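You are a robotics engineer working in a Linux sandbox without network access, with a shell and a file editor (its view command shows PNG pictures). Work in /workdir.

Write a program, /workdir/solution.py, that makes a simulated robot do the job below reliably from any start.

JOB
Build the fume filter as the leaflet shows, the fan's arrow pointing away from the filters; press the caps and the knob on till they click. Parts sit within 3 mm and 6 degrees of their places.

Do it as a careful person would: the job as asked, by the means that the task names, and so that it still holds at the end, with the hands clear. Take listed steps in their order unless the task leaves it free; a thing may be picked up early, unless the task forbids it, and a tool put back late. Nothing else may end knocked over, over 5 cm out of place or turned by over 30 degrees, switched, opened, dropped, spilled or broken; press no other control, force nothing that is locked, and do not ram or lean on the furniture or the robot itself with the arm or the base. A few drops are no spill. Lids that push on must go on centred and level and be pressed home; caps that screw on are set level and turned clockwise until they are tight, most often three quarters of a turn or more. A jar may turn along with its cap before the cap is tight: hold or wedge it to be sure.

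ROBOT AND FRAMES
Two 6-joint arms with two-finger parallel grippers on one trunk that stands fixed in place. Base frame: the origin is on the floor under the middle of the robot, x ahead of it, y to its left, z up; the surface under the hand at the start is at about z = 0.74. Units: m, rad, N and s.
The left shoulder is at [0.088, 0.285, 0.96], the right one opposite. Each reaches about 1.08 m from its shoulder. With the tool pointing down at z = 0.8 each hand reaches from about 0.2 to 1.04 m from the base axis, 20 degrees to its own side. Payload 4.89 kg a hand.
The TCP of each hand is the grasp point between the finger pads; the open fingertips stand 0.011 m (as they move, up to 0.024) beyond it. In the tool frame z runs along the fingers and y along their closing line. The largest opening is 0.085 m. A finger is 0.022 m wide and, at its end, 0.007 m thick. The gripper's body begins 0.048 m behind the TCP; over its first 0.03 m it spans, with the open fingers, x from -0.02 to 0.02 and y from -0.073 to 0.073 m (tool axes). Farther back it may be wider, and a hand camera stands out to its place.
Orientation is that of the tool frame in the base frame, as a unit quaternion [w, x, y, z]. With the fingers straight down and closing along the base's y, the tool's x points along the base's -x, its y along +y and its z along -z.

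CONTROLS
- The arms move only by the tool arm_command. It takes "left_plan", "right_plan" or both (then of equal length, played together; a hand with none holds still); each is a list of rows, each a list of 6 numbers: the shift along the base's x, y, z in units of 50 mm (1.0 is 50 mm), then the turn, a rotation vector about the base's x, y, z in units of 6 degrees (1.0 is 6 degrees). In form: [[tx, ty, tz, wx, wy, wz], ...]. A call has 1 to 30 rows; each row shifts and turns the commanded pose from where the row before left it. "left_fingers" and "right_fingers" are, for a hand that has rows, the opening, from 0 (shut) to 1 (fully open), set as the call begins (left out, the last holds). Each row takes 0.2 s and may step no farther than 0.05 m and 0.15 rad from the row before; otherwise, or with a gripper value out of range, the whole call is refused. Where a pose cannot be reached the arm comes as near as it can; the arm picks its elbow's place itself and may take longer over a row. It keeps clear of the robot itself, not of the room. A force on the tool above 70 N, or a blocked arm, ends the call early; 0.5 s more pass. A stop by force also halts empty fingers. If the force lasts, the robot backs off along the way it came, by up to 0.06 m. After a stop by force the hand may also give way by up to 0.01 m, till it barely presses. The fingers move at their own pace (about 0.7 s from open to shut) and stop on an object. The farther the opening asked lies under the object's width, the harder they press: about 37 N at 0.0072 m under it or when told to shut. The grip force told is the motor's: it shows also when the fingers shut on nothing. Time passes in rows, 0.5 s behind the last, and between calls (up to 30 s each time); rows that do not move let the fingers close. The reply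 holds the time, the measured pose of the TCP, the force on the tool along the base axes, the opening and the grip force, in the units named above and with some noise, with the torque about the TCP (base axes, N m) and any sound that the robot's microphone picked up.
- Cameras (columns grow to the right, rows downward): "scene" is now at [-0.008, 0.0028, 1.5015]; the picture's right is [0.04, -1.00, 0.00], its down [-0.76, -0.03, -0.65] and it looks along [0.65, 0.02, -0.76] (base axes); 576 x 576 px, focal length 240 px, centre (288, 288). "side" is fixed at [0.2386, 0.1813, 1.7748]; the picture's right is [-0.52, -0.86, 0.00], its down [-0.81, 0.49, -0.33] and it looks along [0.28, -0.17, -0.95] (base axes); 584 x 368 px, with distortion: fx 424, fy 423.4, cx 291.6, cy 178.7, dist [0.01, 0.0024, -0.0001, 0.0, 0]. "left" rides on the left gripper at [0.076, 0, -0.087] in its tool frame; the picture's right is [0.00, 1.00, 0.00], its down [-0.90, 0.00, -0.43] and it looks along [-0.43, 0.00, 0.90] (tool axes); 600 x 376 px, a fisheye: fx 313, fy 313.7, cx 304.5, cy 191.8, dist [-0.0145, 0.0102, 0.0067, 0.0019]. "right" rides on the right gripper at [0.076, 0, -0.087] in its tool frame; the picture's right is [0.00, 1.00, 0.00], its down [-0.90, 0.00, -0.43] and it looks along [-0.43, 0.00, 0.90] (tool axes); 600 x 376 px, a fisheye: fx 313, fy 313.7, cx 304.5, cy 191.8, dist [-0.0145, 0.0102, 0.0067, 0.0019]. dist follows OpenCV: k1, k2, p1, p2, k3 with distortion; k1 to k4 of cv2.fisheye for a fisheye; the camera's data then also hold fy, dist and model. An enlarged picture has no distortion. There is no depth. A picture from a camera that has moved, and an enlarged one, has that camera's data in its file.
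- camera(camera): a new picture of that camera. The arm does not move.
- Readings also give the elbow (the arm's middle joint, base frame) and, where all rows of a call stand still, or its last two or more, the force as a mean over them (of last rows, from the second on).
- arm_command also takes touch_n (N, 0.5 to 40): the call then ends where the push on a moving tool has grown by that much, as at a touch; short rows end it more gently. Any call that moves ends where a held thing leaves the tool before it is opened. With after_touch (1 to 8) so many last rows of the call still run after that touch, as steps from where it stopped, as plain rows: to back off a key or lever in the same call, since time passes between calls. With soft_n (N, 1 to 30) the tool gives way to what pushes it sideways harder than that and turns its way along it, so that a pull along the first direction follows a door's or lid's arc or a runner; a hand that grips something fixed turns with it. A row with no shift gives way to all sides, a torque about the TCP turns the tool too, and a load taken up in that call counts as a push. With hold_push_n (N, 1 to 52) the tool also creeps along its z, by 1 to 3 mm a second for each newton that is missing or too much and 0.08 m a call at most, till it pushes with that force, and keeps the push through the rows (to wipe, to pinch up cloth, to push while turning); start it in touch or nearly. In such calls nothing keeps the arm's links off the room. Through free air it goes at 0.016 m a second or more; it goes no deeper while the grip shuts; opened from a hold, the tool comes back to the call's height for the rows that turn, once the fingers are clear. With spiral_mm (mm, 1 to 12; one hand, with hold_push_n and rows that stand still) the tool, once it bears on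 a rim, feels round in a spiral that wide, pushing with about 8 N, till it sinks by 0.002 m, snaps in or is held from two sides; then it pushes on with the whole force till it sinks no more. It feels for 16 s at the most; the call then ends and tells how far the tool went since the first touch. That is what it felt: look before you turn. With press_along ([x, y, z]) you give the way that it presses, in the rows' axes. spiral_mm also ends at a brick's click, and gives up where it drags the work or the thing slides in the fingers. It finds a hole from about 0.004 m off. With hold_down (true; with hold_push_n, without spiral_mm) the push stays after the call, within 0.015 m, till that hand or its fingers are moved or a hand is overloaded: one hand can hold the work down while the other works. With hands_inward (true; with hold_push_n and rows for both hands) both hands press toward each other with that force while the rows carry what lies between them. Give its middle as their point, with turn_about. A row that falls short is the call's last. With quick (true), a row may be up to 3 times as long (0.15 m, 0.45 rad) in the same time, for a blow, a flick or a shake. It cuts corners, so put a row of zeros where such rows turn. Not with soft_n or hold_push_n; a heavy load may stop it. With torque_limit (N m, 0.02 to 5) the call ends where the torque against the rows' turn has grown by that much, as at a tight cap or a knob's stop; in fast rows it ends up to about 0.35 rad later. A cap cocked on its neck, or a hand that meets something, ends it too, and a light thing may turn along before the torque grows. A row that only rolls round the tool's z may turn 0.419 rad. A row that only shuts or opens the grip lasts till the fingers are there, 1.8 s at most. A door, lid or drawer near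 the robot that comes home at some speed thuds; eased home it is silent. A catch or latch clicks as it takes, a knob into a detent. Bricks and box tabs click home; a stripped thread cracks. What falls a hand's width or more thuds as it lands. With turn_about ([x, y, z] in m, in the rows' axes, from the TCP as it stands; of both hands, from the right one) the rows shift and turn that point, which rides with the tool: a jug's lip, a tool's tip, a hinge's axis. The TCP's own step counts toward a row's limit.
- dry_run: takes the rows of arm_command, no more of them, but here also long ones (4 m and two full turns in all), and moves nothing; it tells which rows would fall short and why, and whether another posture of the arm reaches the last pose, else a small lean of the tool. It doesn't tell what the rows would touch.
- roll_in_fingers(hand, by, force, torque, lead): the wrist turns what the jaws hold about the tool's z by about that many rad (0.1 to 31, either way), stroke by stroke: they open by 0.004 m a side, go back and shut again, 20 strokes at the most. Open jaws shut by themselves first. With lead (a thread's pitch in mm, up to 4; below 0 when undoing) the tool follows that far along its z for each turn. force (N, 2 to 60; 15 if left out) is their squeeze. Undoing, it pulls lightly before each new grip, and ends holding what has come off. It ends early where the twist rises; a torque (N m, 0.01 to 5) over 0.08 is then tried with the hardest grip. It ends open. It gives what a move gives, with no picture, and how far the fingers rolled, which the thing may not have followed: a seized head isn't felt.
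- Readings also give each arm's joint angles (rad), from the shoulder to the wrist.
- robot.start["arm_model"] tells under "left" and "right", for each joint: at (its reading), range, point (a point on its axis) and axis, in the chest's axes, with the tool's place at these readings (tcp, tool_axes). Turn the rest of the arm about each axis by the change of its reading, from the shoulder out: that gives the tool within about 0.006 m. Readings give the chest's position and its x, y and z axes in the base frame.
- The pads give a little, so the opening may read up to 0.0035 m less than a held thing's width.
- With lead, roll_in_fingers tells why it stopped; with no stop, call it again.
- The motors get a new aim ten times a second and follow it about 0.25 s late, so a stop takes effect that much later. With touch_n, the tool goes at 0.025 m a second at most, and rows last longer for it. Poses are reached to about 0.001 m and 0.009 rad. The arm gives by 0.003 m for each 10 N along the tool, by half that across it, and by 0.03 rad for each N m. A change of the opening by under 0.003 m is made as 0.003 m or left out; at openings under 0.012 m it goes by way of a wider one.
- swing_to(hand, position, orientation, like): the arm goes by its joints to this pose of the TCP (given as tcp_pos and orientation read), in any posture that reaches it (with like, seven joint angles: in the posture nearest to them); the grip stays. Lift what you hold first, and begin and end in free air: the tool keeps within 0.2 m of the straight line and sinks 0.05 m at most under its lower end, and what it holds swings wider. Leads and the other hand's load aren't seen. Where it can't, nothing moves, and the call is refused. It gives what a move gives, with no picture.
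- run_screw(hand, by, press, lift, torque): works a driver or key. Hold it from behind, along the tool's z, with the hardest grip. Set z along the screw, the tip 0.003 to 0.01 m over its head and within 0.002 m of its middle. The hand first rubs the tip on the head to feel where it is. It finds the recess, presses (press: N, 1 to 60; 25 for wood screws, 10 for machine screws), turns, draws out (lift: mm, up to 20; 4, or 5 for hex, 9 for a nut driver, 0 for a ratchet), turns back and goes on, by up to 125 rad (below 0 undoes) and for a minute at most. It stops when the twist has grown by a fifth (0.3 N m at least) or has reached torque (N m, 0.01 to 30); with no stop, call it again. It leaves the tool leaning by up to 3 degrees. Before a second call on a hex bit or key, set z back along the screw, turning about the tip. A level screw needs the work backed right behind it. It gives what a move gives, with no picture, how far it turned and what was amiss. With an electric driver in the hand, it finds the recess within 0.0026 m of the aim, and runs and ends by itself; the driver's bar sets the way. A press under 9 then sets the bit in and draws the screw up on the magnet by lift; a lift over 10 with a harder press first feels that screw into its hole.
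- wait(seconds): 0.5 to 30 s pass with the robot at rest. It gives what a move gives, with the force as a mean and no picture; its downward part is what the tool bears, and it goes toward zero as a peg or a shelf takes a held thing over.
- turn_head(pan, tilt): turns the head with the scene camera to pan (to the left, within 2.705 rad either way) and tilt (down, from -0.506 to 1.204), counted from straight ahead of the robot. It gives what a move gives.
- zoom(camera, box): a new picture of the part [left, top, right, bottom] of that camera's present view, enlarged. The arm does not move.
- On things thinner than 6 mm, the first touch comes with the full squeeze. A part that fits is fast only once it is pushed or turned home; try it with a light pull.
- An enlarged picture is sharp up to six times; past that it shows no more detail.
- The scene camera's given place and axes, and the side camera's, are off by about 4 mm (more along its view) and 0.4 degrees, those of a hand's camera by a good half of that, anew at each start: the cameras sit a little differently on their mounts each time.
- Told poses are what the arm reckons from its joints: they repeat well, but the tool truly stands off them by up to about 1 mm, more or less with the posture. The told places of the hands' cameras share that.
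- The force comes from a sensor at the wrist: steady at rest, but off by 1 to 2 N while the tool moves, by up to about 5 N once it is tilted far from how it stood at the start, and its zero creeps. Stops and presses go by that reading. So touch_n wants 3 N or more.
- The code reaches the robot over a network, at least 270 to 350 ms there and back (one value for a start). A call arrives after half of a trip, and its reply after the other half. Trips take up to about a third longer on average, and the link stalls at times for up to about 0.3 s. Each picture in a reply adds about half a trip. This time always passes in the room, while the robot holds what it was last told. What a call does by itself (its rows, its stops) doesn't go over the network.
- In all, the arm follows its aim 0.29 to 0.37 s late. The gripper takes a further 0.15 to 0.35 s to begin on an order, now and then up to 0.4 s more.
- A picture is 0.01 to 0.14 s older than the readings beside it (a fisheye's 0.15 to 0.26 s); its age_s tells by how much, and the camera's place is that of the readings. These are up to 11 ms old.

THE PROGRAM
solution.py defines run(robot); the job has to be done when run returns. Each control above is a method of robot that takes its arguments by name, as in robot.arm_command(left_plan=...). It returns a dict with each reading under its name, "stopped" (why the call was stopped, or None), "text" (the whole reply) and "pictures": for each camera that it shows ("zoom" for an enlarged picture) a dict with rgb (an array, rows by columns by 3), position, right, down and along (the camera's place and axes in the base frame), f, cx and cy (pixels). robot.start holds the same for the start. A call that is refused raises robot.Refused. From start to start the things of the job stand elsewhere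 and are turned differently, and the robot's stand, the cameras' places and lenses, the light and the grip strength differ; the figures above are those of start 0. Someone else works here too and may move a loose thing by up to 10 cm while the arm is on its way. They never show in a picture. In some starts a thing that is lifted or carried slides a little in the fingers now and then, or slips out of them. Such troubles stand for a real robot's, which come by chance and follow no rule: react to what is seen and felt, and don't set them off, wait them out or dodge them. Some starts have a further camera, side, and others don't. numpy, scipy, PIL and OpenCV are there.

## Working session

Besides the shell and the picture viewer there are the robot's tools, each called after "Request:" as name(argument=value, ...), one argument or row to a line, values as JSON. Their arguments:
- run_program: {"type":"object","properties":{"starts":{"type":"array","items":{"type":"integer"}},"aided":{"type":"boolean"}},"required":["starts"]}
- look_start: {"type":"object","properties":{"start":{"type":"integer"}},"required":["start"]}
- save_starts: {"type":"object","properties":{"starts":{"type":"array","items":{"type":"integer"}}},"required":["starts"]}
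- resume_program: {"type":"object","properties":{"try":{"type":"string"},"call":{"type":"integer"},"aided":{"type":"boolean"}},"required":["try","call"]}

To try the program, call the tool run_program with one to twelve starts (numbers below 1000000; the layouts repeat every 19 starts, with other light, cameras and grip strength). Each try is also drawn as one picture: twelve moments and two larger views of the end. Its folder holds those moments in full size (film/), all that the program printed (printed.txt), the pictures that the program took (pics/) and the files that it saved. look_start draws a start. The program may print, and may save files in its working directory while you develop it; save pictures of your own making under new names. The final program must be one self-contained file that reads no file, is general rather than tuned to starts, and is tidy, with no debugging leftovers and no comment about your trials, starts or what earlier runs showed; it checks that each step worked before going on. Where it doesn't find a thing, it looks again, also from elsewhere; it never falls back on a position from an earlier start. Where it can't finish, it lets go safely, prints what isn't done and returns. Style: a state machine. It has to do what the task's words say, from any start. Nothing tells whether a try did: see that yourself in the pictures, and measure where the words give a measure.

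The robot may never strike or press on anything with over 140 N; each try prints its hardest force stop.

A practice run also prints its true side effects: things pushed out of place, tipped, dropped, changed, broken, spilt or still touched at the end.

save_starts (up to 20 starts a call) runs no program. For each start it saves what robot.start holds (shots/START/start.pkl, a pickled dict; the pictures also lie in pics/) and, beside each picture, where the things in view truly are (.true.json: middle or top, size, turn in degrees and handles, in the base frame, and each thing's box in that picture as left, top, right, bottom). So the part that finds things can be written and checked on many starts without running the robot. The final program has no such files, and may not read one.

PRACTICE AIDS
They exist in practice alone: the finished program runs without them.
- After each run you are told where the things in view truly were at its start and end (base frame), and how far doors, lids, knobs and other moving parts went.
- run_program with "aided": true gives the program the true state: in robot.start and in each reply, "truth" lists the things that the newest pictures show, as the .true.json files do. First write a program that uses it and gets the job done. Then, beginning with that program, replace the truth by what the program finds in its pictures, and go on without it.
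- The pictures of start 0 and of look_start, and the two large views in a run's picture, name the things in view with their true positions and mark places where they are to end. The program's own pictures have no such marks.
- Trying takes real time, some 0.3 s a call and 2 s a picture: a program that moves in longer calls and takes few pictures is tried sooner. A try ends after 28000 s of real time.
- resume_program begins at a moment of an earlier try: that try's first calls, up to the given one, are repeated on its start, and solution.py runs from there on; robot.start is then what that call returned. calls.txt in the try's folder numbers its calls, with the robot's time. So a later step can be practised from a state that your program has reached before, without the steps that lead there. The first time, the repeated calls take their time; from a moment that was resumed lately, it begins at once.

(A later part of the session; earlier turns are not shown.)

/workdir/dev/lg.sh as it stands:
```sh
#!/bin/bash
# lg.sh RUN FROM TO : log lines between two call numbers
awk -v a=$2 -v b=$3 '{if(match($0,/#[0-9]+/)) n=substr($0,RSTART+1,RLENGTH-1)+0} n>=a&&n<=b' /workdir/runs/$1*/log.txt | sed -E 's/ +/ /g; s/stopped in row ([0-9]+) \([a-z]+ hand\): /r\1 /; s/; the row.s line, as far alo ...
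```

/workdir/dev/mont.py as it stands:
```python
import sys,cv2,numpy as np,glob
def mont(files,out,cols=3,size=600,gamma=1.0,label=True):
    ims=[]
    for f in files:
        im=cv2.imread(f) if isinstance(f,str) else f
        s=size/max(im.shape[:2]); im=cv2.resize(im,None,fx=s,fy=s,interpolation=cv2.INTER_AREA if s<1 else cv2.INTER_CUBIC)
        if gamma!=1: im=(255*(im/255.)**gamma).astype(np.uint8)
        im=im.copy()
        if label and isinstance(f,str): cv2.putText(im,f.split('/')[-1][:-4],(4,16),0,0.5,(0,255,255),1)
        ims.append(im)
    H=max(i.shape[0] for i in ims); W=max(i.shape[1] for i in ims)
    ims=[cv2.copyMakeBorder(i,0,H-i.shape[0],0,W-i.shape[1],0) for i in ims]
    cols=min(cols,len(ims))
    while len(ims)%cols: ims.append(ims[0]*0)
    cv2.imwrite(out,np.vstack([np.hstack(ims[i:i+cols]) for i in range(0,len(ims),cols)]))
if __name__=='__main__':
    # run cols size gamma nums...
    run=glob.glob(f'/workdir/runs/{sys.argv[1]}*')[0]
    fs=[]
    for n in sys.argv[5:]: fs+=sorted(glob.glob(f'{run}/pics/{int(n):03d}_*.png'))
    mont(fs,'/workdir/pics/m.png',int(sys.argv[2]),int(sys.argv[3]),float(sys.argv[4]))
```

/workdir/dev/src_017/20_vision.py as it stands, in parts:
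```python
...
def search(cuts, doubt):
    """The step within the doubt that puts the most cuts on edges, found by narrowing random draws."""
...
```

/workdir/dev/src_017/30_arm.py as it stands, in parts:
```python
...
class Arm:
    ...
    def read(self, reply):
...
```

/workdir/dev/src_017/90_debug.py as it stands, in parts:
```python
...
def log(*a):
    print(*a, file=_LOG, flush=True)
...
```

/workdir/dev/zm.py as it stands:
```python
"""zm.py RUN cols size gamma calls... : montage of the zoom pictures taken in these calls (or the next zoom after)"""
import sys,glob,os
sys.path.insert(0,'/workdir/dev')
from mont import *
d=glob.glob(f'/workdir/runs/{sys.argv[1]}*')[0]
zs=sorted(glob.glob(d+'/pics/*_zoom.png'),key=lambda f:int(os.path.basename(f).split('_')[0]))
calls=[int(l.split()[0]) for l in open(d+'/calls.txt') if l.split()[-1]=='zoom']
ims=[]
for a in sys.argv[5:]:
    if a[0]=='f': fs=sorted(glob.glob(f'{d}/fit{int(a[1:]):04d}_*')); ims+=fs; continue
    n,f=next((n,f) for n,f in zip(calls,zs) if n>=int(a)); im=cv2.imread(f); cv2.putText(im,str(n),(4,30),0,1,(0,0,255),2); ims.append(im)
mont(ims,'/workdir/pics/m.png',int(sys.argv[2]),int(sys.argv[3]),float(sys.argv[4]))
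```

View /workdir/pics/m.png

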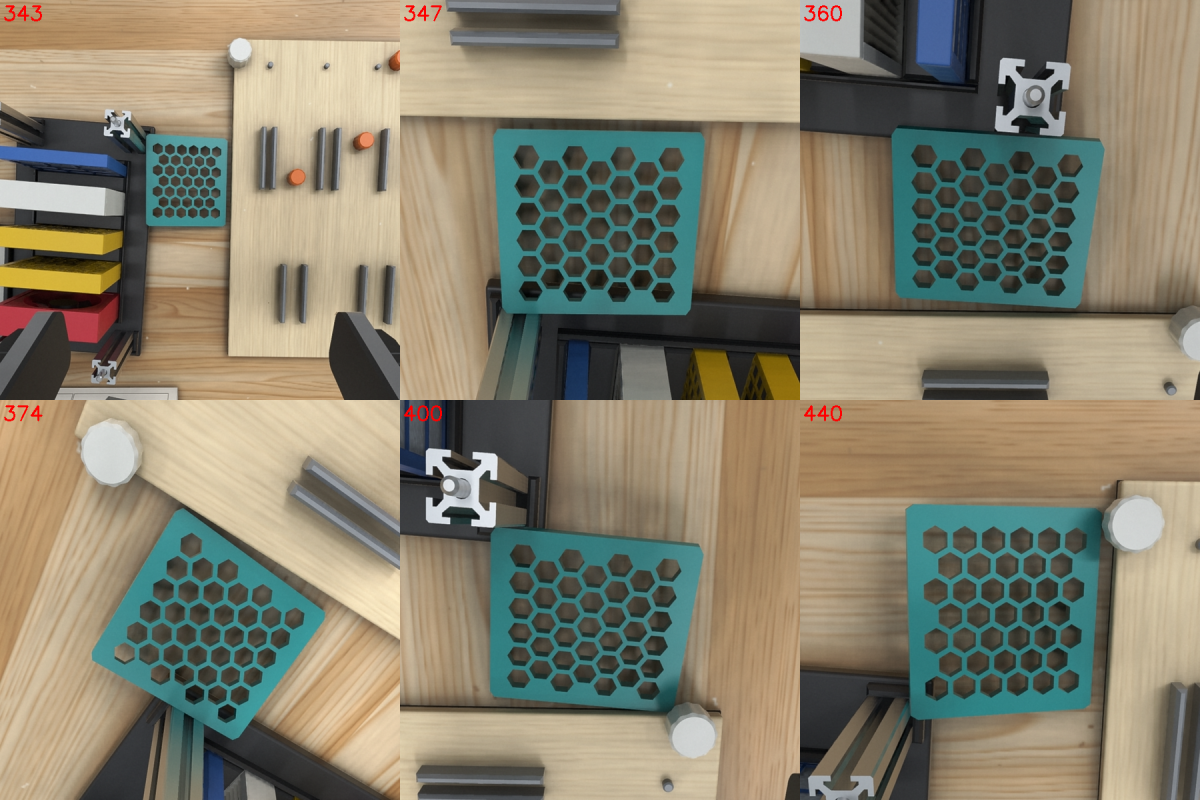

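```bash
cd /workdir && dev/lg.sh 017_start117 296 372 200 | grep -v "^ #" | grep -v settled | cut -c1-200 | head -50; python3 dev/zm.py 017_start117 4 300 0.8 232 240 244 256 302 307 315 321 328 332 341 363
```

```text
recover [7 carbon cassette] #298 832s cpu 176 height 123.3 at [850. 17. 915. -0. -0. 98.]
search [7 carbon cassette] #299 841s cpu 176 
 stock [ 850. 17. 915.] new: carbon cassette 0.81 [846, -13, 785, 58, -40, 99] gone: [] moved: []
choose [7 carbon cassette] #306 862s cpu 199 
inspect [7 carbon cassette] #307 895s cpu 205 
 fit#309 carbon cassette s=4 q=0.98 [-1.15 -1.67 0.09 0.3 0.19 0.2 ]
 merit=0.98
approach [7 carbon cassette] #309 902s cpu 210 left cost 1.4 final Drag tilt 20 of carbon cassette at [845. -15. 785. 59. -40. 99.]
drag [7 carbon cassette] #312 916s cpu 210 
search [7 carbon cassette] #314 922s cpu 210 
 stock [883. -1. 785.] new: carbon cassette 0.86 [846, -11, 768, -50, -79, -50] gone: [] moved: []
choose [7 carbon cassette] #321 944s cpu 218 
inspect [7 carbon cassette] #321 944s cpu 222 
 fit#323 carbon cassette s=4 q=0.98 [-0.02 0.31 -0.08 -0.39 -0.35 0.22]
 merit=0.98
approach [7 carbon cassette] #323 960s cpu 227 right cost 2.9 final Drag tilt 20 of carbon cassette at [846. -11. 768. -50. -79. -50.]
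drag [7 carbon cassette] #325 973s cpu 227 
search [7 carbon cassette] #327 979s cpu 227 
 stock [ 884. 3. 768.] new: carbon cassette 0.83 [911, 9, 758, -71, -62, -53] gone: [] moved: []
choose [7 carbon cassette] #333 994s cpu 236 
search [7 carbon cassette] #333 994s cpu 242 
 stock [ 911. 9. 758.] new: carbon cassette 0.33 [821, 84, 876, 71, -62, -65] gone: [] moved: []
choose [7 carbon cassette] #339 1027s cpu 262 
inspect [7 carbon cassette] #340 1058s cpu 267 
 fit#342 carbon cassette s=4 q=0.37 [-4.12 -4.3 -2.33 -0.15 5.41 0.29]
 merit=0.04
search [7 carbon cassette] #342 1064s cpu 267 
 stock [ 821. 84. 876.] new: gone: [] moved: []
choose [7 carbon cassette] #348 1078s cpu 289 
search [7 carbon cassette] #348 1078s cpu 289 
 stock [ 808. 351. 740.] new: cap 0.46 [723, 312, 756, 0, 0, 0] gone: [] moved: [('cap', [0, -1, 0, 0, 0, 0]), ('cap', [0, -1, 0, 0, 0, 0]), ('knob', [0, -2, 0, -5, -5, 0])]
choose [7 carbon cassette] #354 1118s cpu 308 
search [7 carbon cassette] #354 1118s cpu 308 
 stock [ 808. -269. 740.] new: carbon cassette 0.47 [824, 27, 803, 72, -64, -63] gone: [] moved: []
choose [7 carbon cassette] #361 1156s cpu 325 
inspect [7 carbon cassette] #362 1184s cpu 332 
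 fit#364 carbon cassette s=4 q=0.50 [-3.38 0.97 0.39 0.97 -0.53 -0.12]
 merit=0.20
search [7 carbon cassette] #364 1190s cpu 332 
 stock [ 824. 27. 803.] new: gone: [] moved: []
choose [7 carbon cassette] #371 1211s cpu 348 
finish [7 carbon cassette] #371 1211s cpu 348 
```

View /workdir/pics/m.png

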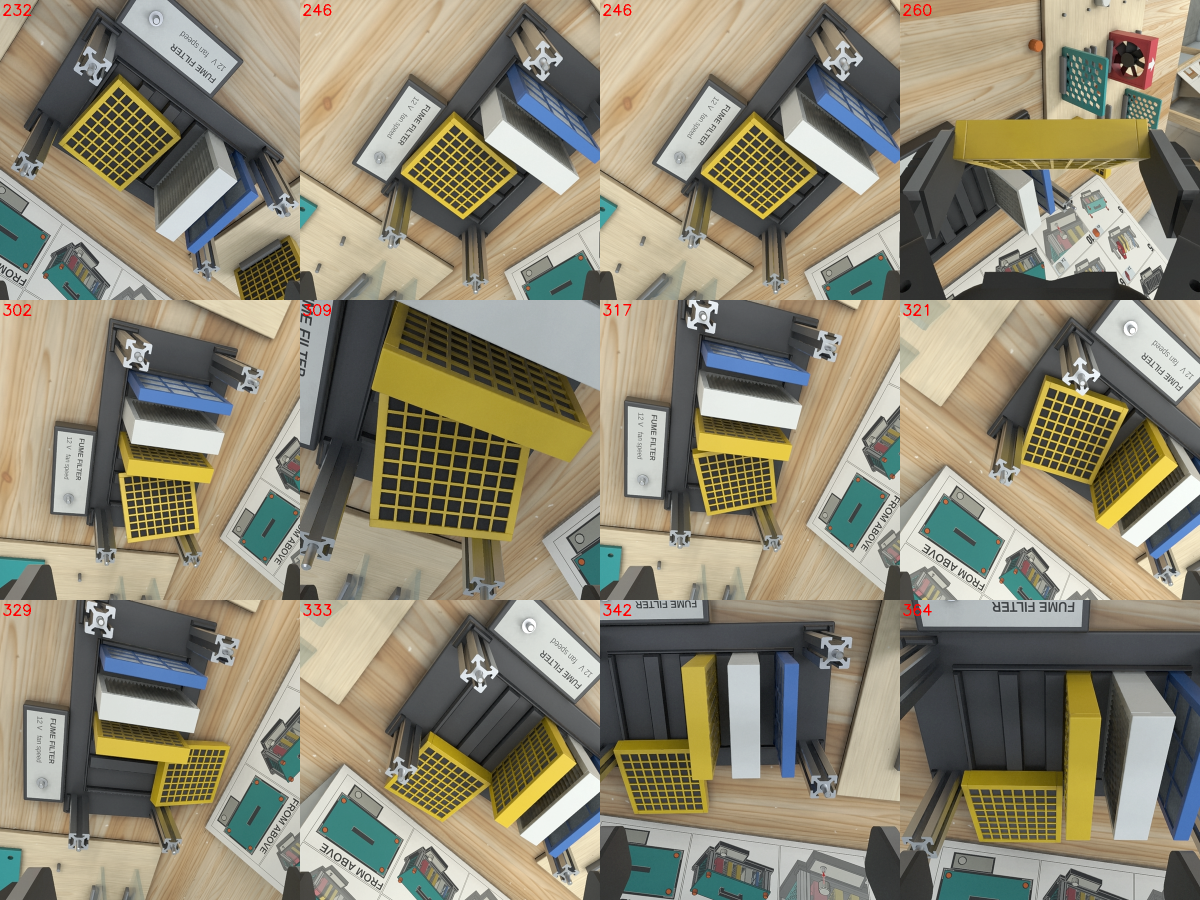

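```bash
cd /workdir && for d in runs/01[3-7]_*; do python3 - "$d" <<'E'
import sys,re,os
d=sys.argv[1]
if not os.path.exists(d+'/log.txt'): sys.exit()
L=open(d+'/log.txt').read().split('\n'); out=[]; grips=sum(l.startswith('grip') for l in L); st=''
for i,l in enumerate(L):
    if l.startswith('recover') and not any('INJECT' in x for x in L[max(0,i-4):i]):
        m=re.search(r'\[(\d+) (.*?)\] #(\d+).*height (\S+)',l); out.append(f'{m.group(2)} #{m.group(3)} h{m.group(4)} in {st}' if m else l[:60])
    m=re.match(r'(\w+) \[',l)
    if m: st=m.group(1)
print(d[5:],grips,'grips',out)
E
done
```

```text
013_start41 21 grips ['carbon cassette #229 h37.3 in grip', 'side window #396 h36.7 in grip']
013_start42 4 grips ['post #125 h123.6 in carry']
013_start47 21 grips []
014_start60 0 grips []
014_start62 18 grips ['cap #463 h34.5 in carry']
014_start63 19 grips []
014_start64 5 grips []
014_start67 21 grips ['post #101 h36.9 in grip']
014_start73 23 grips []
014_start74 20 grips []
014_start75 19 grips []
015_start76 6 grips []
015_start79 6 grips []
015_start83 6 grips []
015_start93 6 grips []
016_start103 23 grips ['post #95 h123.0 in carry']
016_start104 4 grips []
016_start107 29 grips ['carbon cassette #278 h123.4 in carry']
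016_start108 17 grips ['carbon cassette #219 h123.4 in carry']
016_start109 7 grips []
016_start110 20 grips []
016_start97 7 grips []
016_start99 7 grips []
017_start114 26 grips []
017_start115 11 grips []
017_start116 26 grips []
017_start117 10 grips []
017_start119 21 grips []
017_start120 9 grips []
017_start121 10 grips []
017_start124 25 grips ['post #54 h122.4 in carry', 'end grille #363 h122.7 in carry', 'end grille #377 h11.4 in grip']
017_start125 21 grips []
017_start130 10 grips []
017_start131 5 grips []
017_start132 26 grips ['lid #463 h41.9 in carry']
```

```bash
cd /workdir && dev/lg.sh 017_start130 290 410 200 | grep -v "^ #" | grep -v settled | grep -v "^ fit" | grep -v merit= | cut -c1-170 | head -50; python3 dev/zm.py 017_start130 4 300 0.8 296 298 302 320 332 338 347 368 381 385 390 400
```

```text
carry [7 carbon cassette] #290 796s cpu 140 
 INJECT 13
recover [7 carbon cassette] #293 796s cpu 140 height 123.1 at [727. 18. 915. 179. 12. -0.]
search [7 carbon cassette] #294 806s cpu 140 
 stock [ 727. 18. 915.] new: carbon cassette 0.85 [749, 46, 783, 11, -121, 0] gone: [] moved: []
choose [7 carbon cassette] #301 826s cpu 155 
inspect [7 carbon cassette] #302 853s cpu 162 
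approach [7 carbon cassette] #304 859s cpu 169 left cost 0.3 final Drag tilt 10 of carbon cassette at [ 748. 45. 783. 11. -121. 0.]
choose [7 carbon cassette] #308 877s cpu 169 
inspect [7 carbon cassette] #308 877s cpu 175 
approach [7 carbon cassette] #310 886s cpu 181 left cost 1.8 final Drag tilt 10 of carbon cassette at [ 748. 45. 782. 11. -120. 1.]
choose [7 carbon cassette] #315 905s cpu 181 
inspect [7 carbon cassette] #315 905s cpu 187 
approach [7 carbon cassette] #317 914s cpu 192 left cost 2.6 final Drag tilt 0 of carbon cassette at [ 748. 45. 782. 10. -120. 1.]
choose [7 carbon cassette] #322 934s cpu 192 
inspect [7 carbon cassette] #322 934s cpu 193 
approach [7 carbon cassette] #324 940s cpu 194 left cost 3.7 final Drag tilt 20 of carbon cassette at [ 748. 46. 782. 10. -119. 1.]
drag [7 carbon cassette] #327 951s cpu 194 
search [7 carbon cassette] #329 957s cpu 194 
 stock [ 741. 6. 782.] new: carbon cassette 0.85 [749, 44, 783, 12, -122, 0] gone: [] moved: []
choose [7 carbon cassette] #336 976s cpu 207 
inspect [7 carbon cassette] #337 999s cpu 212 
approach [7 carbon cassette] #339 1006s cpu 219 left cost 4.8 final Drag tilt 10 of carbon cassette at [ 749. 43. 782. 12. -122. -0.]
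drag [7 carbon cassette] #342 1022s cpu 219 
search [7 carbon cassette] #344 1028s cpu 219 
 stock [ 729. 78. 782.] new: carbon cassette 0.85 [749, 47, 780, -90, -3, -143] gone: [] moved: []
choose [7 carbon cassette] #350 1041s cpu 234 
inspect [7 carbon cassette] #351 1066s cpu 239 
approach [7 carbon cassette] #353 1072s cpu 245 right cost 5.0 final Drag tilt 10 of carbon cassette at [ 750. 48. 780. -90. -3. -143.]
choose [7 carbon cassette] #357 1088s cpu 245 
inspect [7 carbon cassette] #357 1088s cpu 250 
approach [7 carbon cassette] #359 1099s cpu 256 right cost 5.9 final Drag tilt 28 of carbon cassette at [ 750. 48. 780. -90. -3. -143.]
drag [7 carbon cassette] #363 1117s cpu 256 
search [7 carbon cassette] #365 1124s cpu 256 
 stock [ 730. 82. 780.] new: carbon cassette 0.85 [749, 50, 780, 13, -115, 2] gone: [] moved: []
choose [7 carbon cassette] #372 1143s cpu 271 
inspect [7 carbon cassette] #372 1143s cpu 273 
approach [7 carbon cassette] #374 1163s cpu 274 left cost 6.8 final Drag tilt 10 of carbon cassette at [ 749. 49. 780. 13. -115. 2.]
drag [7 carbon cassette] #376 1173s cpu 274 
search [7 carbon cassette] #378 1179s cpu 274 
 stock [ 742. 10. 780.] new: carbon cassette 0.84 [750, 47, 780, 13, -115, 2] gone: [] moved: []
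choose [7 carbon cassette] #385 1200s cpu 288 
inspect [7 carbon cassette] #386 1224s cpu 294 
choose [7 carbon cassette] #388 1232s cpu 299 
inspect [7 carbon cassette] #389 1249s cpu 304 
choose [7 carbon cassette] #391 1255s cpu 309 
inspect [7 carbon cassette] #392 1272s cpu 314 
choose [7 carbon cassette] #394 1278s cpu 318 
inspect [7 carbon cassette] #395 1294s cpu 323 
choose [7 carbon cassette] #397 1300s cpu 328 
```

View /workdir/pics/m.png

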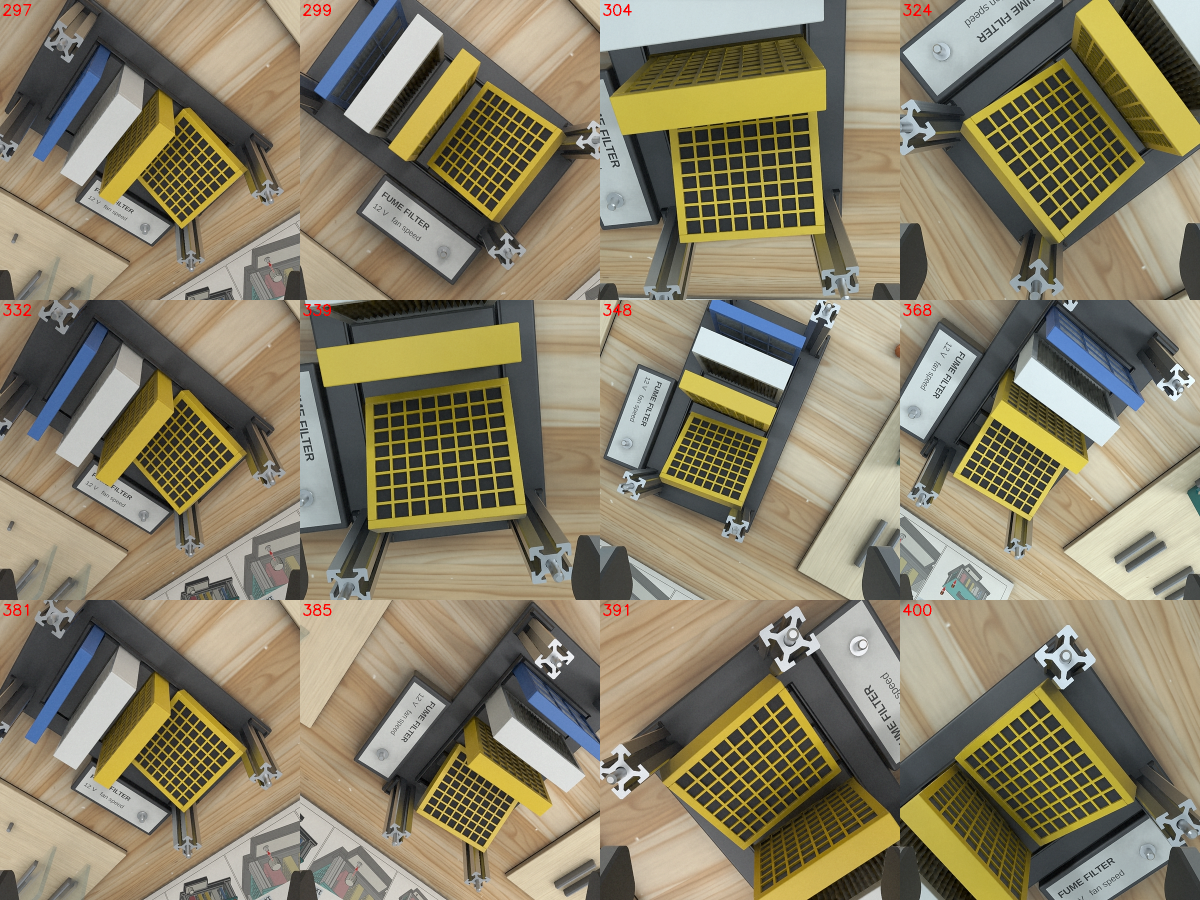

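```bash
cd /workdir && dev/lg.sh 017_start131 105 230 200 | grep -v "^ #" | grep -v settled | grep -v "^ fit" | sed -n '1,4p;14,80p' | cut -c1-190 | grep -v ^inspect; python3 dev/zm.py 017_start131 4 300 0.8 113 156 162 168 174 182 190 198 204 208 219 224
```

```text
carry [2 post] #106 288s cpu 74 
 INJECT 14
recover [2 post] #109 288s cpu 74 height 122.7 at [669. 169. 915. 0. -1. 159.]
search [2 post] #110 298s cpu 74 
release [2 post] #141 395s cpu 95 height 0.1
check [2 post] #144 401s cpu 95 
choose [3 post] #148 407s cpu 95 
search [3 post] #148 407s cpu 100 
 stock [ 716. 199. 759.] new: post 0.63 [714, 200, 760, 51, 100, 108] gone: [] moved: [('knob', [1, 0, 0, 0, -3, -1])]
choose [3 post] #155 431s cpu 113 
search [3 post] #155 431s cpu 119 
 stock [ 714. 200. 760.] new: post 0.59 [714, 201, 765, 60, 106, 105] gone: [] moved: [('knob', [0, 0, 0, 0, 0, 0])]
choose [3 post] #161 464s cpu 132 
 merit=0.64
approach [3 post] #163 484s cpu 140 left cost 2.4 final Drag tilt 20 of post at [ 717. 199. 765. 52. 108. 102.]
drag [3 post] #165 498s cpu 140 
search [3 post] #167 503s cpu 140 
 stock [ 710. 160. 765.] new: post 0.50 [714, 201, 768, 62, 99, 113] gone: [] moved: [('knob', [0, 0, -1, 0, -3, 0])]
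choose [3 post] #173 517s cpu 155 
 merit=0.40
search [3 post] #175 540s cpu 159 
 stock [ 714. 201. 768.] new: post 0.37 [717, 200, 774, -108, -44, -94] gone: [] moved: []
choose [3 post] #181 555s cpu 173 
 merit=0.35
search [3 post] #183 574s cpu 175 
 stock [ 717. 200. 774.] new: post 0.48 [712, 202, 769, -92, -1, -71] gone: [] moved: []
choose [3 post] #189 588s cpu 189 
 merit=0.52
approach [3 post] #191 614s cpu 206 left cost 3.7 final Drag tilt 0 of post at [712. 201. 767. -91. -2. -72.]
drag [3 post] #194 638s cpu 206 
search [3 post] #196 644s cpu 206 
 stock [ 719. 162. 767.] new: post 0.37 [741, -21, 771, -20, -91, -11] gone: [] moved: []
choose [3 post] #202 657s cpu 221 
 merit=0.77
approach [3 post] #205 685s cpu 229 right cost 7.3 final Hand tilt 1 of post at [740. -23. 769. -87. -60. 49.]
grip [3 post] #207 698s cpu 229 
search [3 post] #212 707s cpu 229 
 stock [740. -23. 769.] new: post 0.38 [735, -35, 777, 78, 51, 56] gone: [] moved: []
choose [3 post] #218 719s cpu 244 
 merit=0.48
search [3 post] #220 743s cpu 250 
 stock [735. -35. 777.] new: gone: [] moved: []
choose [3 post] #226 758s cpu 265 
finish [3 post] #226 758s cpu 265 
```

View /workdir/pics/m.png

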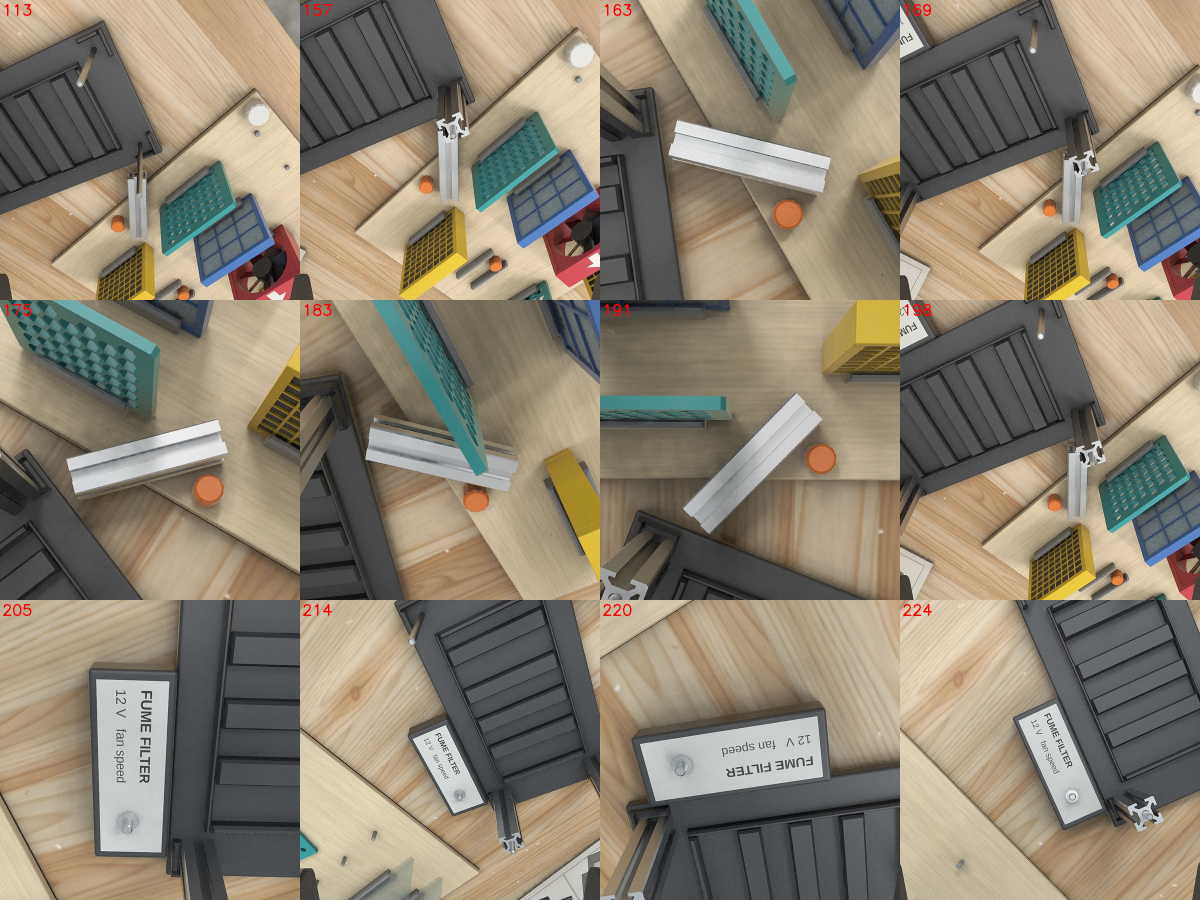

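```bash
cd /workdir && dev/lg.sh 017_start121 270 395 260 | grep -v "^ #" | grep -v settled | grep -v "^ fit" | cut -c1-260 | grep -v "^inspect\|merit=\|^choose\|^search\|^drag"; python3 dev/zm.py 017_start121 4 300 0.8 275 277 279 304 308 317 331 344 357 370 383 387
```

```text
recover [7 carbon cassette] #272 767s cpu 142 height 123.1 at [841. -9. 915. 0. -0. 92.]
 stock [841. -9. 915.] new: carbon cassette 0.64 [828, 49, 780, 92, -28, 102] | pleated filter 0.70 [837, -75, 787, 75, -65, 75] gone: [] moved: []
approach [4 dust screen] #282 832s cpu 217 right cost 3.3 final False tilt 10 of pleated filter at [839. -75. 786. 75. -65. 75.]
grip [4 dust screen] #284 847s cpu 217 
set_down [4 dust screen] #287 854s cpu 217 
approach [4 dust screen] #297 886s cpu 224 left cost 0.3 final Drag tilt 10 of carbon cassette at [829. 49. 780. 92. -28. 102.]
 stock [ 835. 9. 780.] new: carbon cassette 0.67 [830, 49, 775, -51, -91, -26] | carbon cassette 0.50 [835, -54, 769, -67, -70, -67] | dust screen 0.75 [836, 1, 776, -79, -82, -59] gone: [] moved: []
approach [4 dust screen] #311 961s cpu 275 right cost 0.7 final Drag tilt 10 of carbon cassette at [837. -54. 768. -67. -70. -68.]
 stock [799. -68. 768.] new: carbon cassette 0.84 [811, -61, 768, -68, -70, -68] gone: [] moved: [('dust screen', [2, -1, -1, 0, 0, 0])]
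approach [4 dust screen] #323 1026s cpu 306 right cost 1.9 final Drag tilt 0 of carbon cassette at [811. -61. 767. -67. -71. -68.]
 stock [851. -61. 767.] new: carbon cassette 0.86 [850, -61, 767, -68, -71, -67] gone: [] moved: []
approach [4 dust screen] #337 1079s cpu 313 right cost 2.1 final Drag tilt 10 of carbon cassette at [850. -61. 767. -67. -71. -68.]
 stock [810. -61. 767.] new: carbon cassette 0.82 [811, -60, 768, -67, -70, -67] gone: [] moved: []
approach [4 dust screen] #350 1139s cpu 340 right cost 3.4 final Drag tilt 10 of carbon cassette at [812. -61. 767. -67. -70. -67.]
 stock [852. -61. 767.] new: carbon cassette 0.84 [849, -59, 768, -67, -70, -68] gone: [] moved: []
approach [4 dust screen] #363 1198s cpu 364 right cost 4.6 final Drag tilt 10 of carbon cassette at [850. -59. 767. -68. -69. -67.]
 stock [810. -59. 767.] new: carbon cassette 0.82 [812, -59, 768, -68, -70, -68] gone: [] moved: []
approach [4 dust screen] #376 1262s cpu 391 right cost 5.2 final Drag tilt 0 of carbon cassette at [811. -60. 767. -68. -70. -68.]
 stock [851. -60. 767.] new: carbon cassette 0.86 [851, -59, 768, -68, -70, -68] gone: [] moved: [('dust screen', [1, -2, 1, 0, 0, 1])]
approach [4 dust screen] #389 1310s cpu 398 right cost 7.4 final Drag tilt 10 of carbon cassette at [851. -59. 768. -68. -70. -68.]
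finish [4 dust screen] #393 1325s cpu 398 
```

View /workdir/pics/m.png

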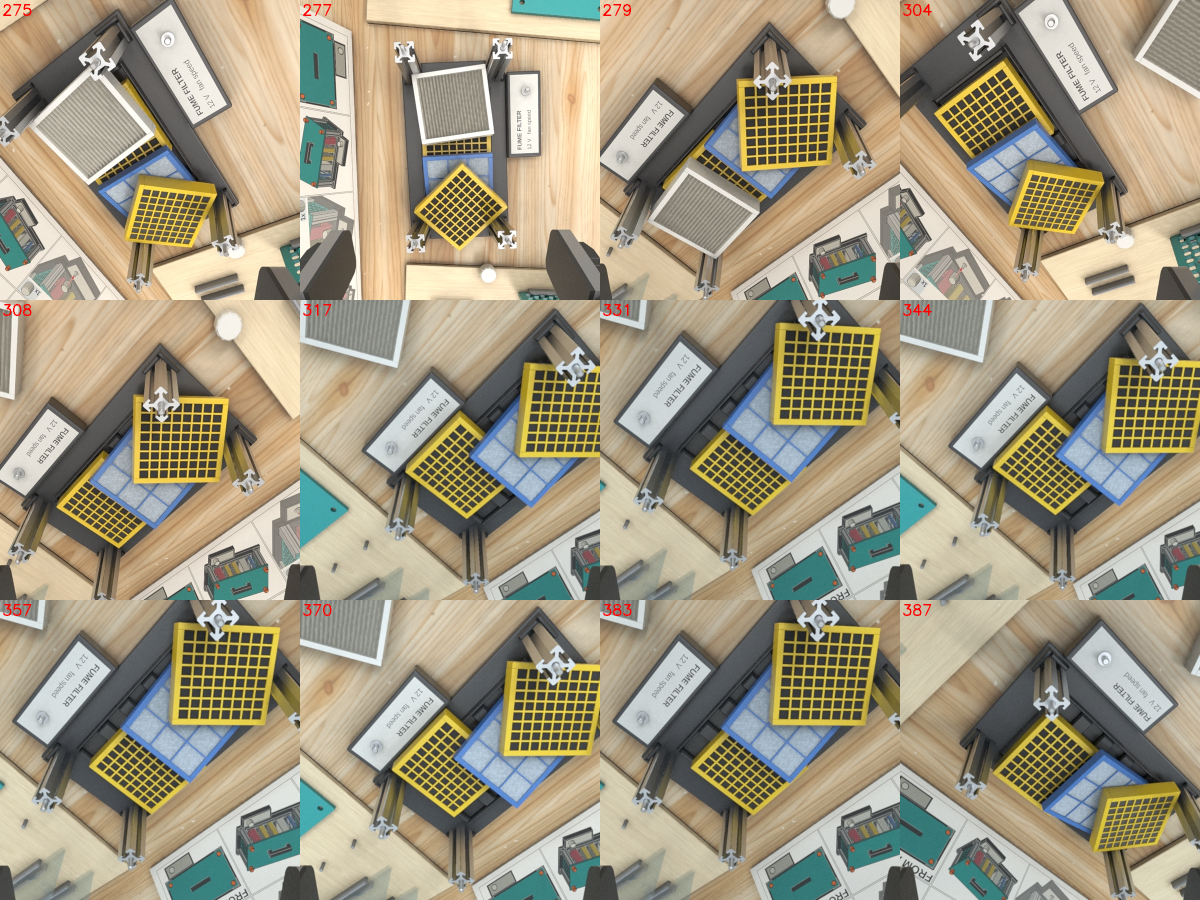

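```bash
cd /workdir && dev/lg.sh 017_start119 504 645 200 | grep -v settled | grep -v "^ fit" | grep "TOUCH\|^approach\|stock\|^set_down\|^grip\|fingers=0.0 " | cut -c1-170 ; python3 dev/zm.py 017_start119 5 240 0.8 512 519 526 533 546 551 555 560 566 571 585 595 605 615 625
```

```text
 stock [ 735. 285. 740.] new: cap 0.58 [644, 199, 756, 0, 0, 0] gone: [] moved: [('knob', [0, 0, 0, 3, -2, 0])]
approach [17 cap] #512 1248s cpu 138 left cost 3.6 final True tilt 0 of cap at [644. 198. 756. 0. -0. -60.]
 #514 1258s l 25r touch_n=5 [ 644.7 198.3 784.5] F [-0.1 -0.3 1.1] o 26.7 r24 TOUCH 
approach [17 cap] #518 1266s cpu 142 left cost 5.4 final True tilt 0 of cap at [644. 198. 756. -0. -0. 120.]
 #522 1286s l 25r touch_n=5 [ 645. 198.6 784.5] F [ 0.2 0.5 1.4] o 26.7 r24 TOUCH 
approach [17 cap] #526 1296s cpu 145 left cost 6.0 final True tilt 0 of cap at [645. 198. 756. -0. -0. 31.]
 #530 1312s l 25r touch_n=5 [ 644.4 198. 784.5] F [ 1.1 0.1 0.6] o 26.7 r24 TOUCH 
approach [17 cap] #534 1320s cpu 149 left cost 2.4 final Drag tilt 10 of cap at [644. 198. 756. 0. -0. 1.]
 #535 1326s l 7r fingers=0.0 [ 637.7 198.5 869.6] F [ 0.4 0.2 0.8] o 0.0 
 #536 1331s l 22r touch_n=5 [ 637. 198.4 788.5] F [ 0.3 -0.1 1.8] o 0.0 r22 TOUCH 
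 stock [ 607. 185. 756.] new: cap 0.72 [632, 192, 757, 14, -89, 14] gone: [] moved: [('knob', [0, 0, 0, -3, 2, 0])]
approach [17 cap] #547 1362s cpu 157 left cost 11.5 final False tilt 45 of cap at [ 631. 192. 757. 118. 17. -118.]
 #552 1380s l 25r touch_n=5 [ 618.8 188.6 784.6] F [ 1.7 -2.7 -1.1] o 26.7 r24 TOUCH 
approach [17 cap] #557 1393s cpu 159 left cost 13.6 final False tilt 45 of cap at [631. 192. 757. 13. -89. 13.]
 #559 1404s l 25r touch_n=5 [ 617.8 187.4 782.7] F [ 2.2 -2.6 -0.2] o 26.7 r25 TOUCH 
approach [17 cap] #564 1416s cpu 162 left cost 17.5 final False tilt 45 of cap at [ 631. 192. 757. 118. 17. -118.]
 #568 1432s l 25r touch_n=5 [ 618.2 187.7 782.9] F [ 2.2 -2.6 0.4] o 27.2 r24 TOUCH 
approach [17 cap] #572 1442s cpu 165 left cost 2.2 final Drag tilt 10 of cap at [631. 192. 757. 13. -89. 13.]
 #573 1447s l 7r fingers=0.0 [ 631.2 185.8 869.4] F [ 0.5 0.6 0.8] o 0.0 
 #574 1452s l 22r touch_n=5 [ 631.6 185.6 790.2] F [ 0.3 0.5 1.2] o 0.0 r22 TOUCH 
 stock [ 601. 167. 757.] new: cap 0.79 [632, 189, 757, 4, -90, 4] gone: [] moved: [('knob', [0, 0, 0, 0, 0, 0])]
approach [17 cap] #585 1483s cpu 171 left cost 16.3 final False tilt 20 of cap at [632. 189. 757. 27. -86. -20.]
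 #589 1499s l 25r touch_n=5 [ 632.6 181.8 785.1] F [ 0.7 -1.1 0.3] o 25.3 r24 TOUCH 
approach [17 cap] #594 1512s cpu 174 left cost 18.2 final False tilt 20 of cap at [633. 190. 757. -20. -89. 27.]
 #596 1523s l 25r touch_n=5 [ 632.4 196.7 779.6] F [ 0.2 2.2 1.7] o 24.5 r25 TOUCH 
grip [17 cap] #597 1524s cpu 174 
 #598 1527s l 5r fingers=0.0 [ 632.5 196.8 781. ] F [ 0.5 1.9 1.8] o 14.0 
set_down [17 cap] #600 1530s cpu 174 
 #604 1542s l 19r touch_n=4 [560.7 -28.7 771.8] F [ 0.7 -1. 0.3] o 14.0 r19 TOUCH 
approach [17 cap] #610 1560s cpu 177 right cost 8.2 final False tilt 45 of cap at [566. -24. 748. -91. 52. 91.]
grip [17 cap] #612 1572s cpu 177 
 #613 1574s r 5r fingers=0.0 [559.5 -12.3 766.5] F [-0.2 1.1 -0.7] o 16.0 
set_down [17 cap] #615 1577s cpu 177 
 #620 1594s r 19r touch_n=4 [546.3 -25.3 765.2] F [ 1.7 1.7 -0.7] o 16.0 r17 TOUCH 
approach [17 cap] #626 1610s cpu 180 left cost 0.0 final True tilt 0 of cap at [563. -28. 747. 0. -0. 149.]
grip [17 cap] #630 1626s cpu 180 
 #631 1629s l 5r fingers=0.0 [563.2 -28. 767. ] F [ 0.2 -0.1 1.1] o 16.0 
```

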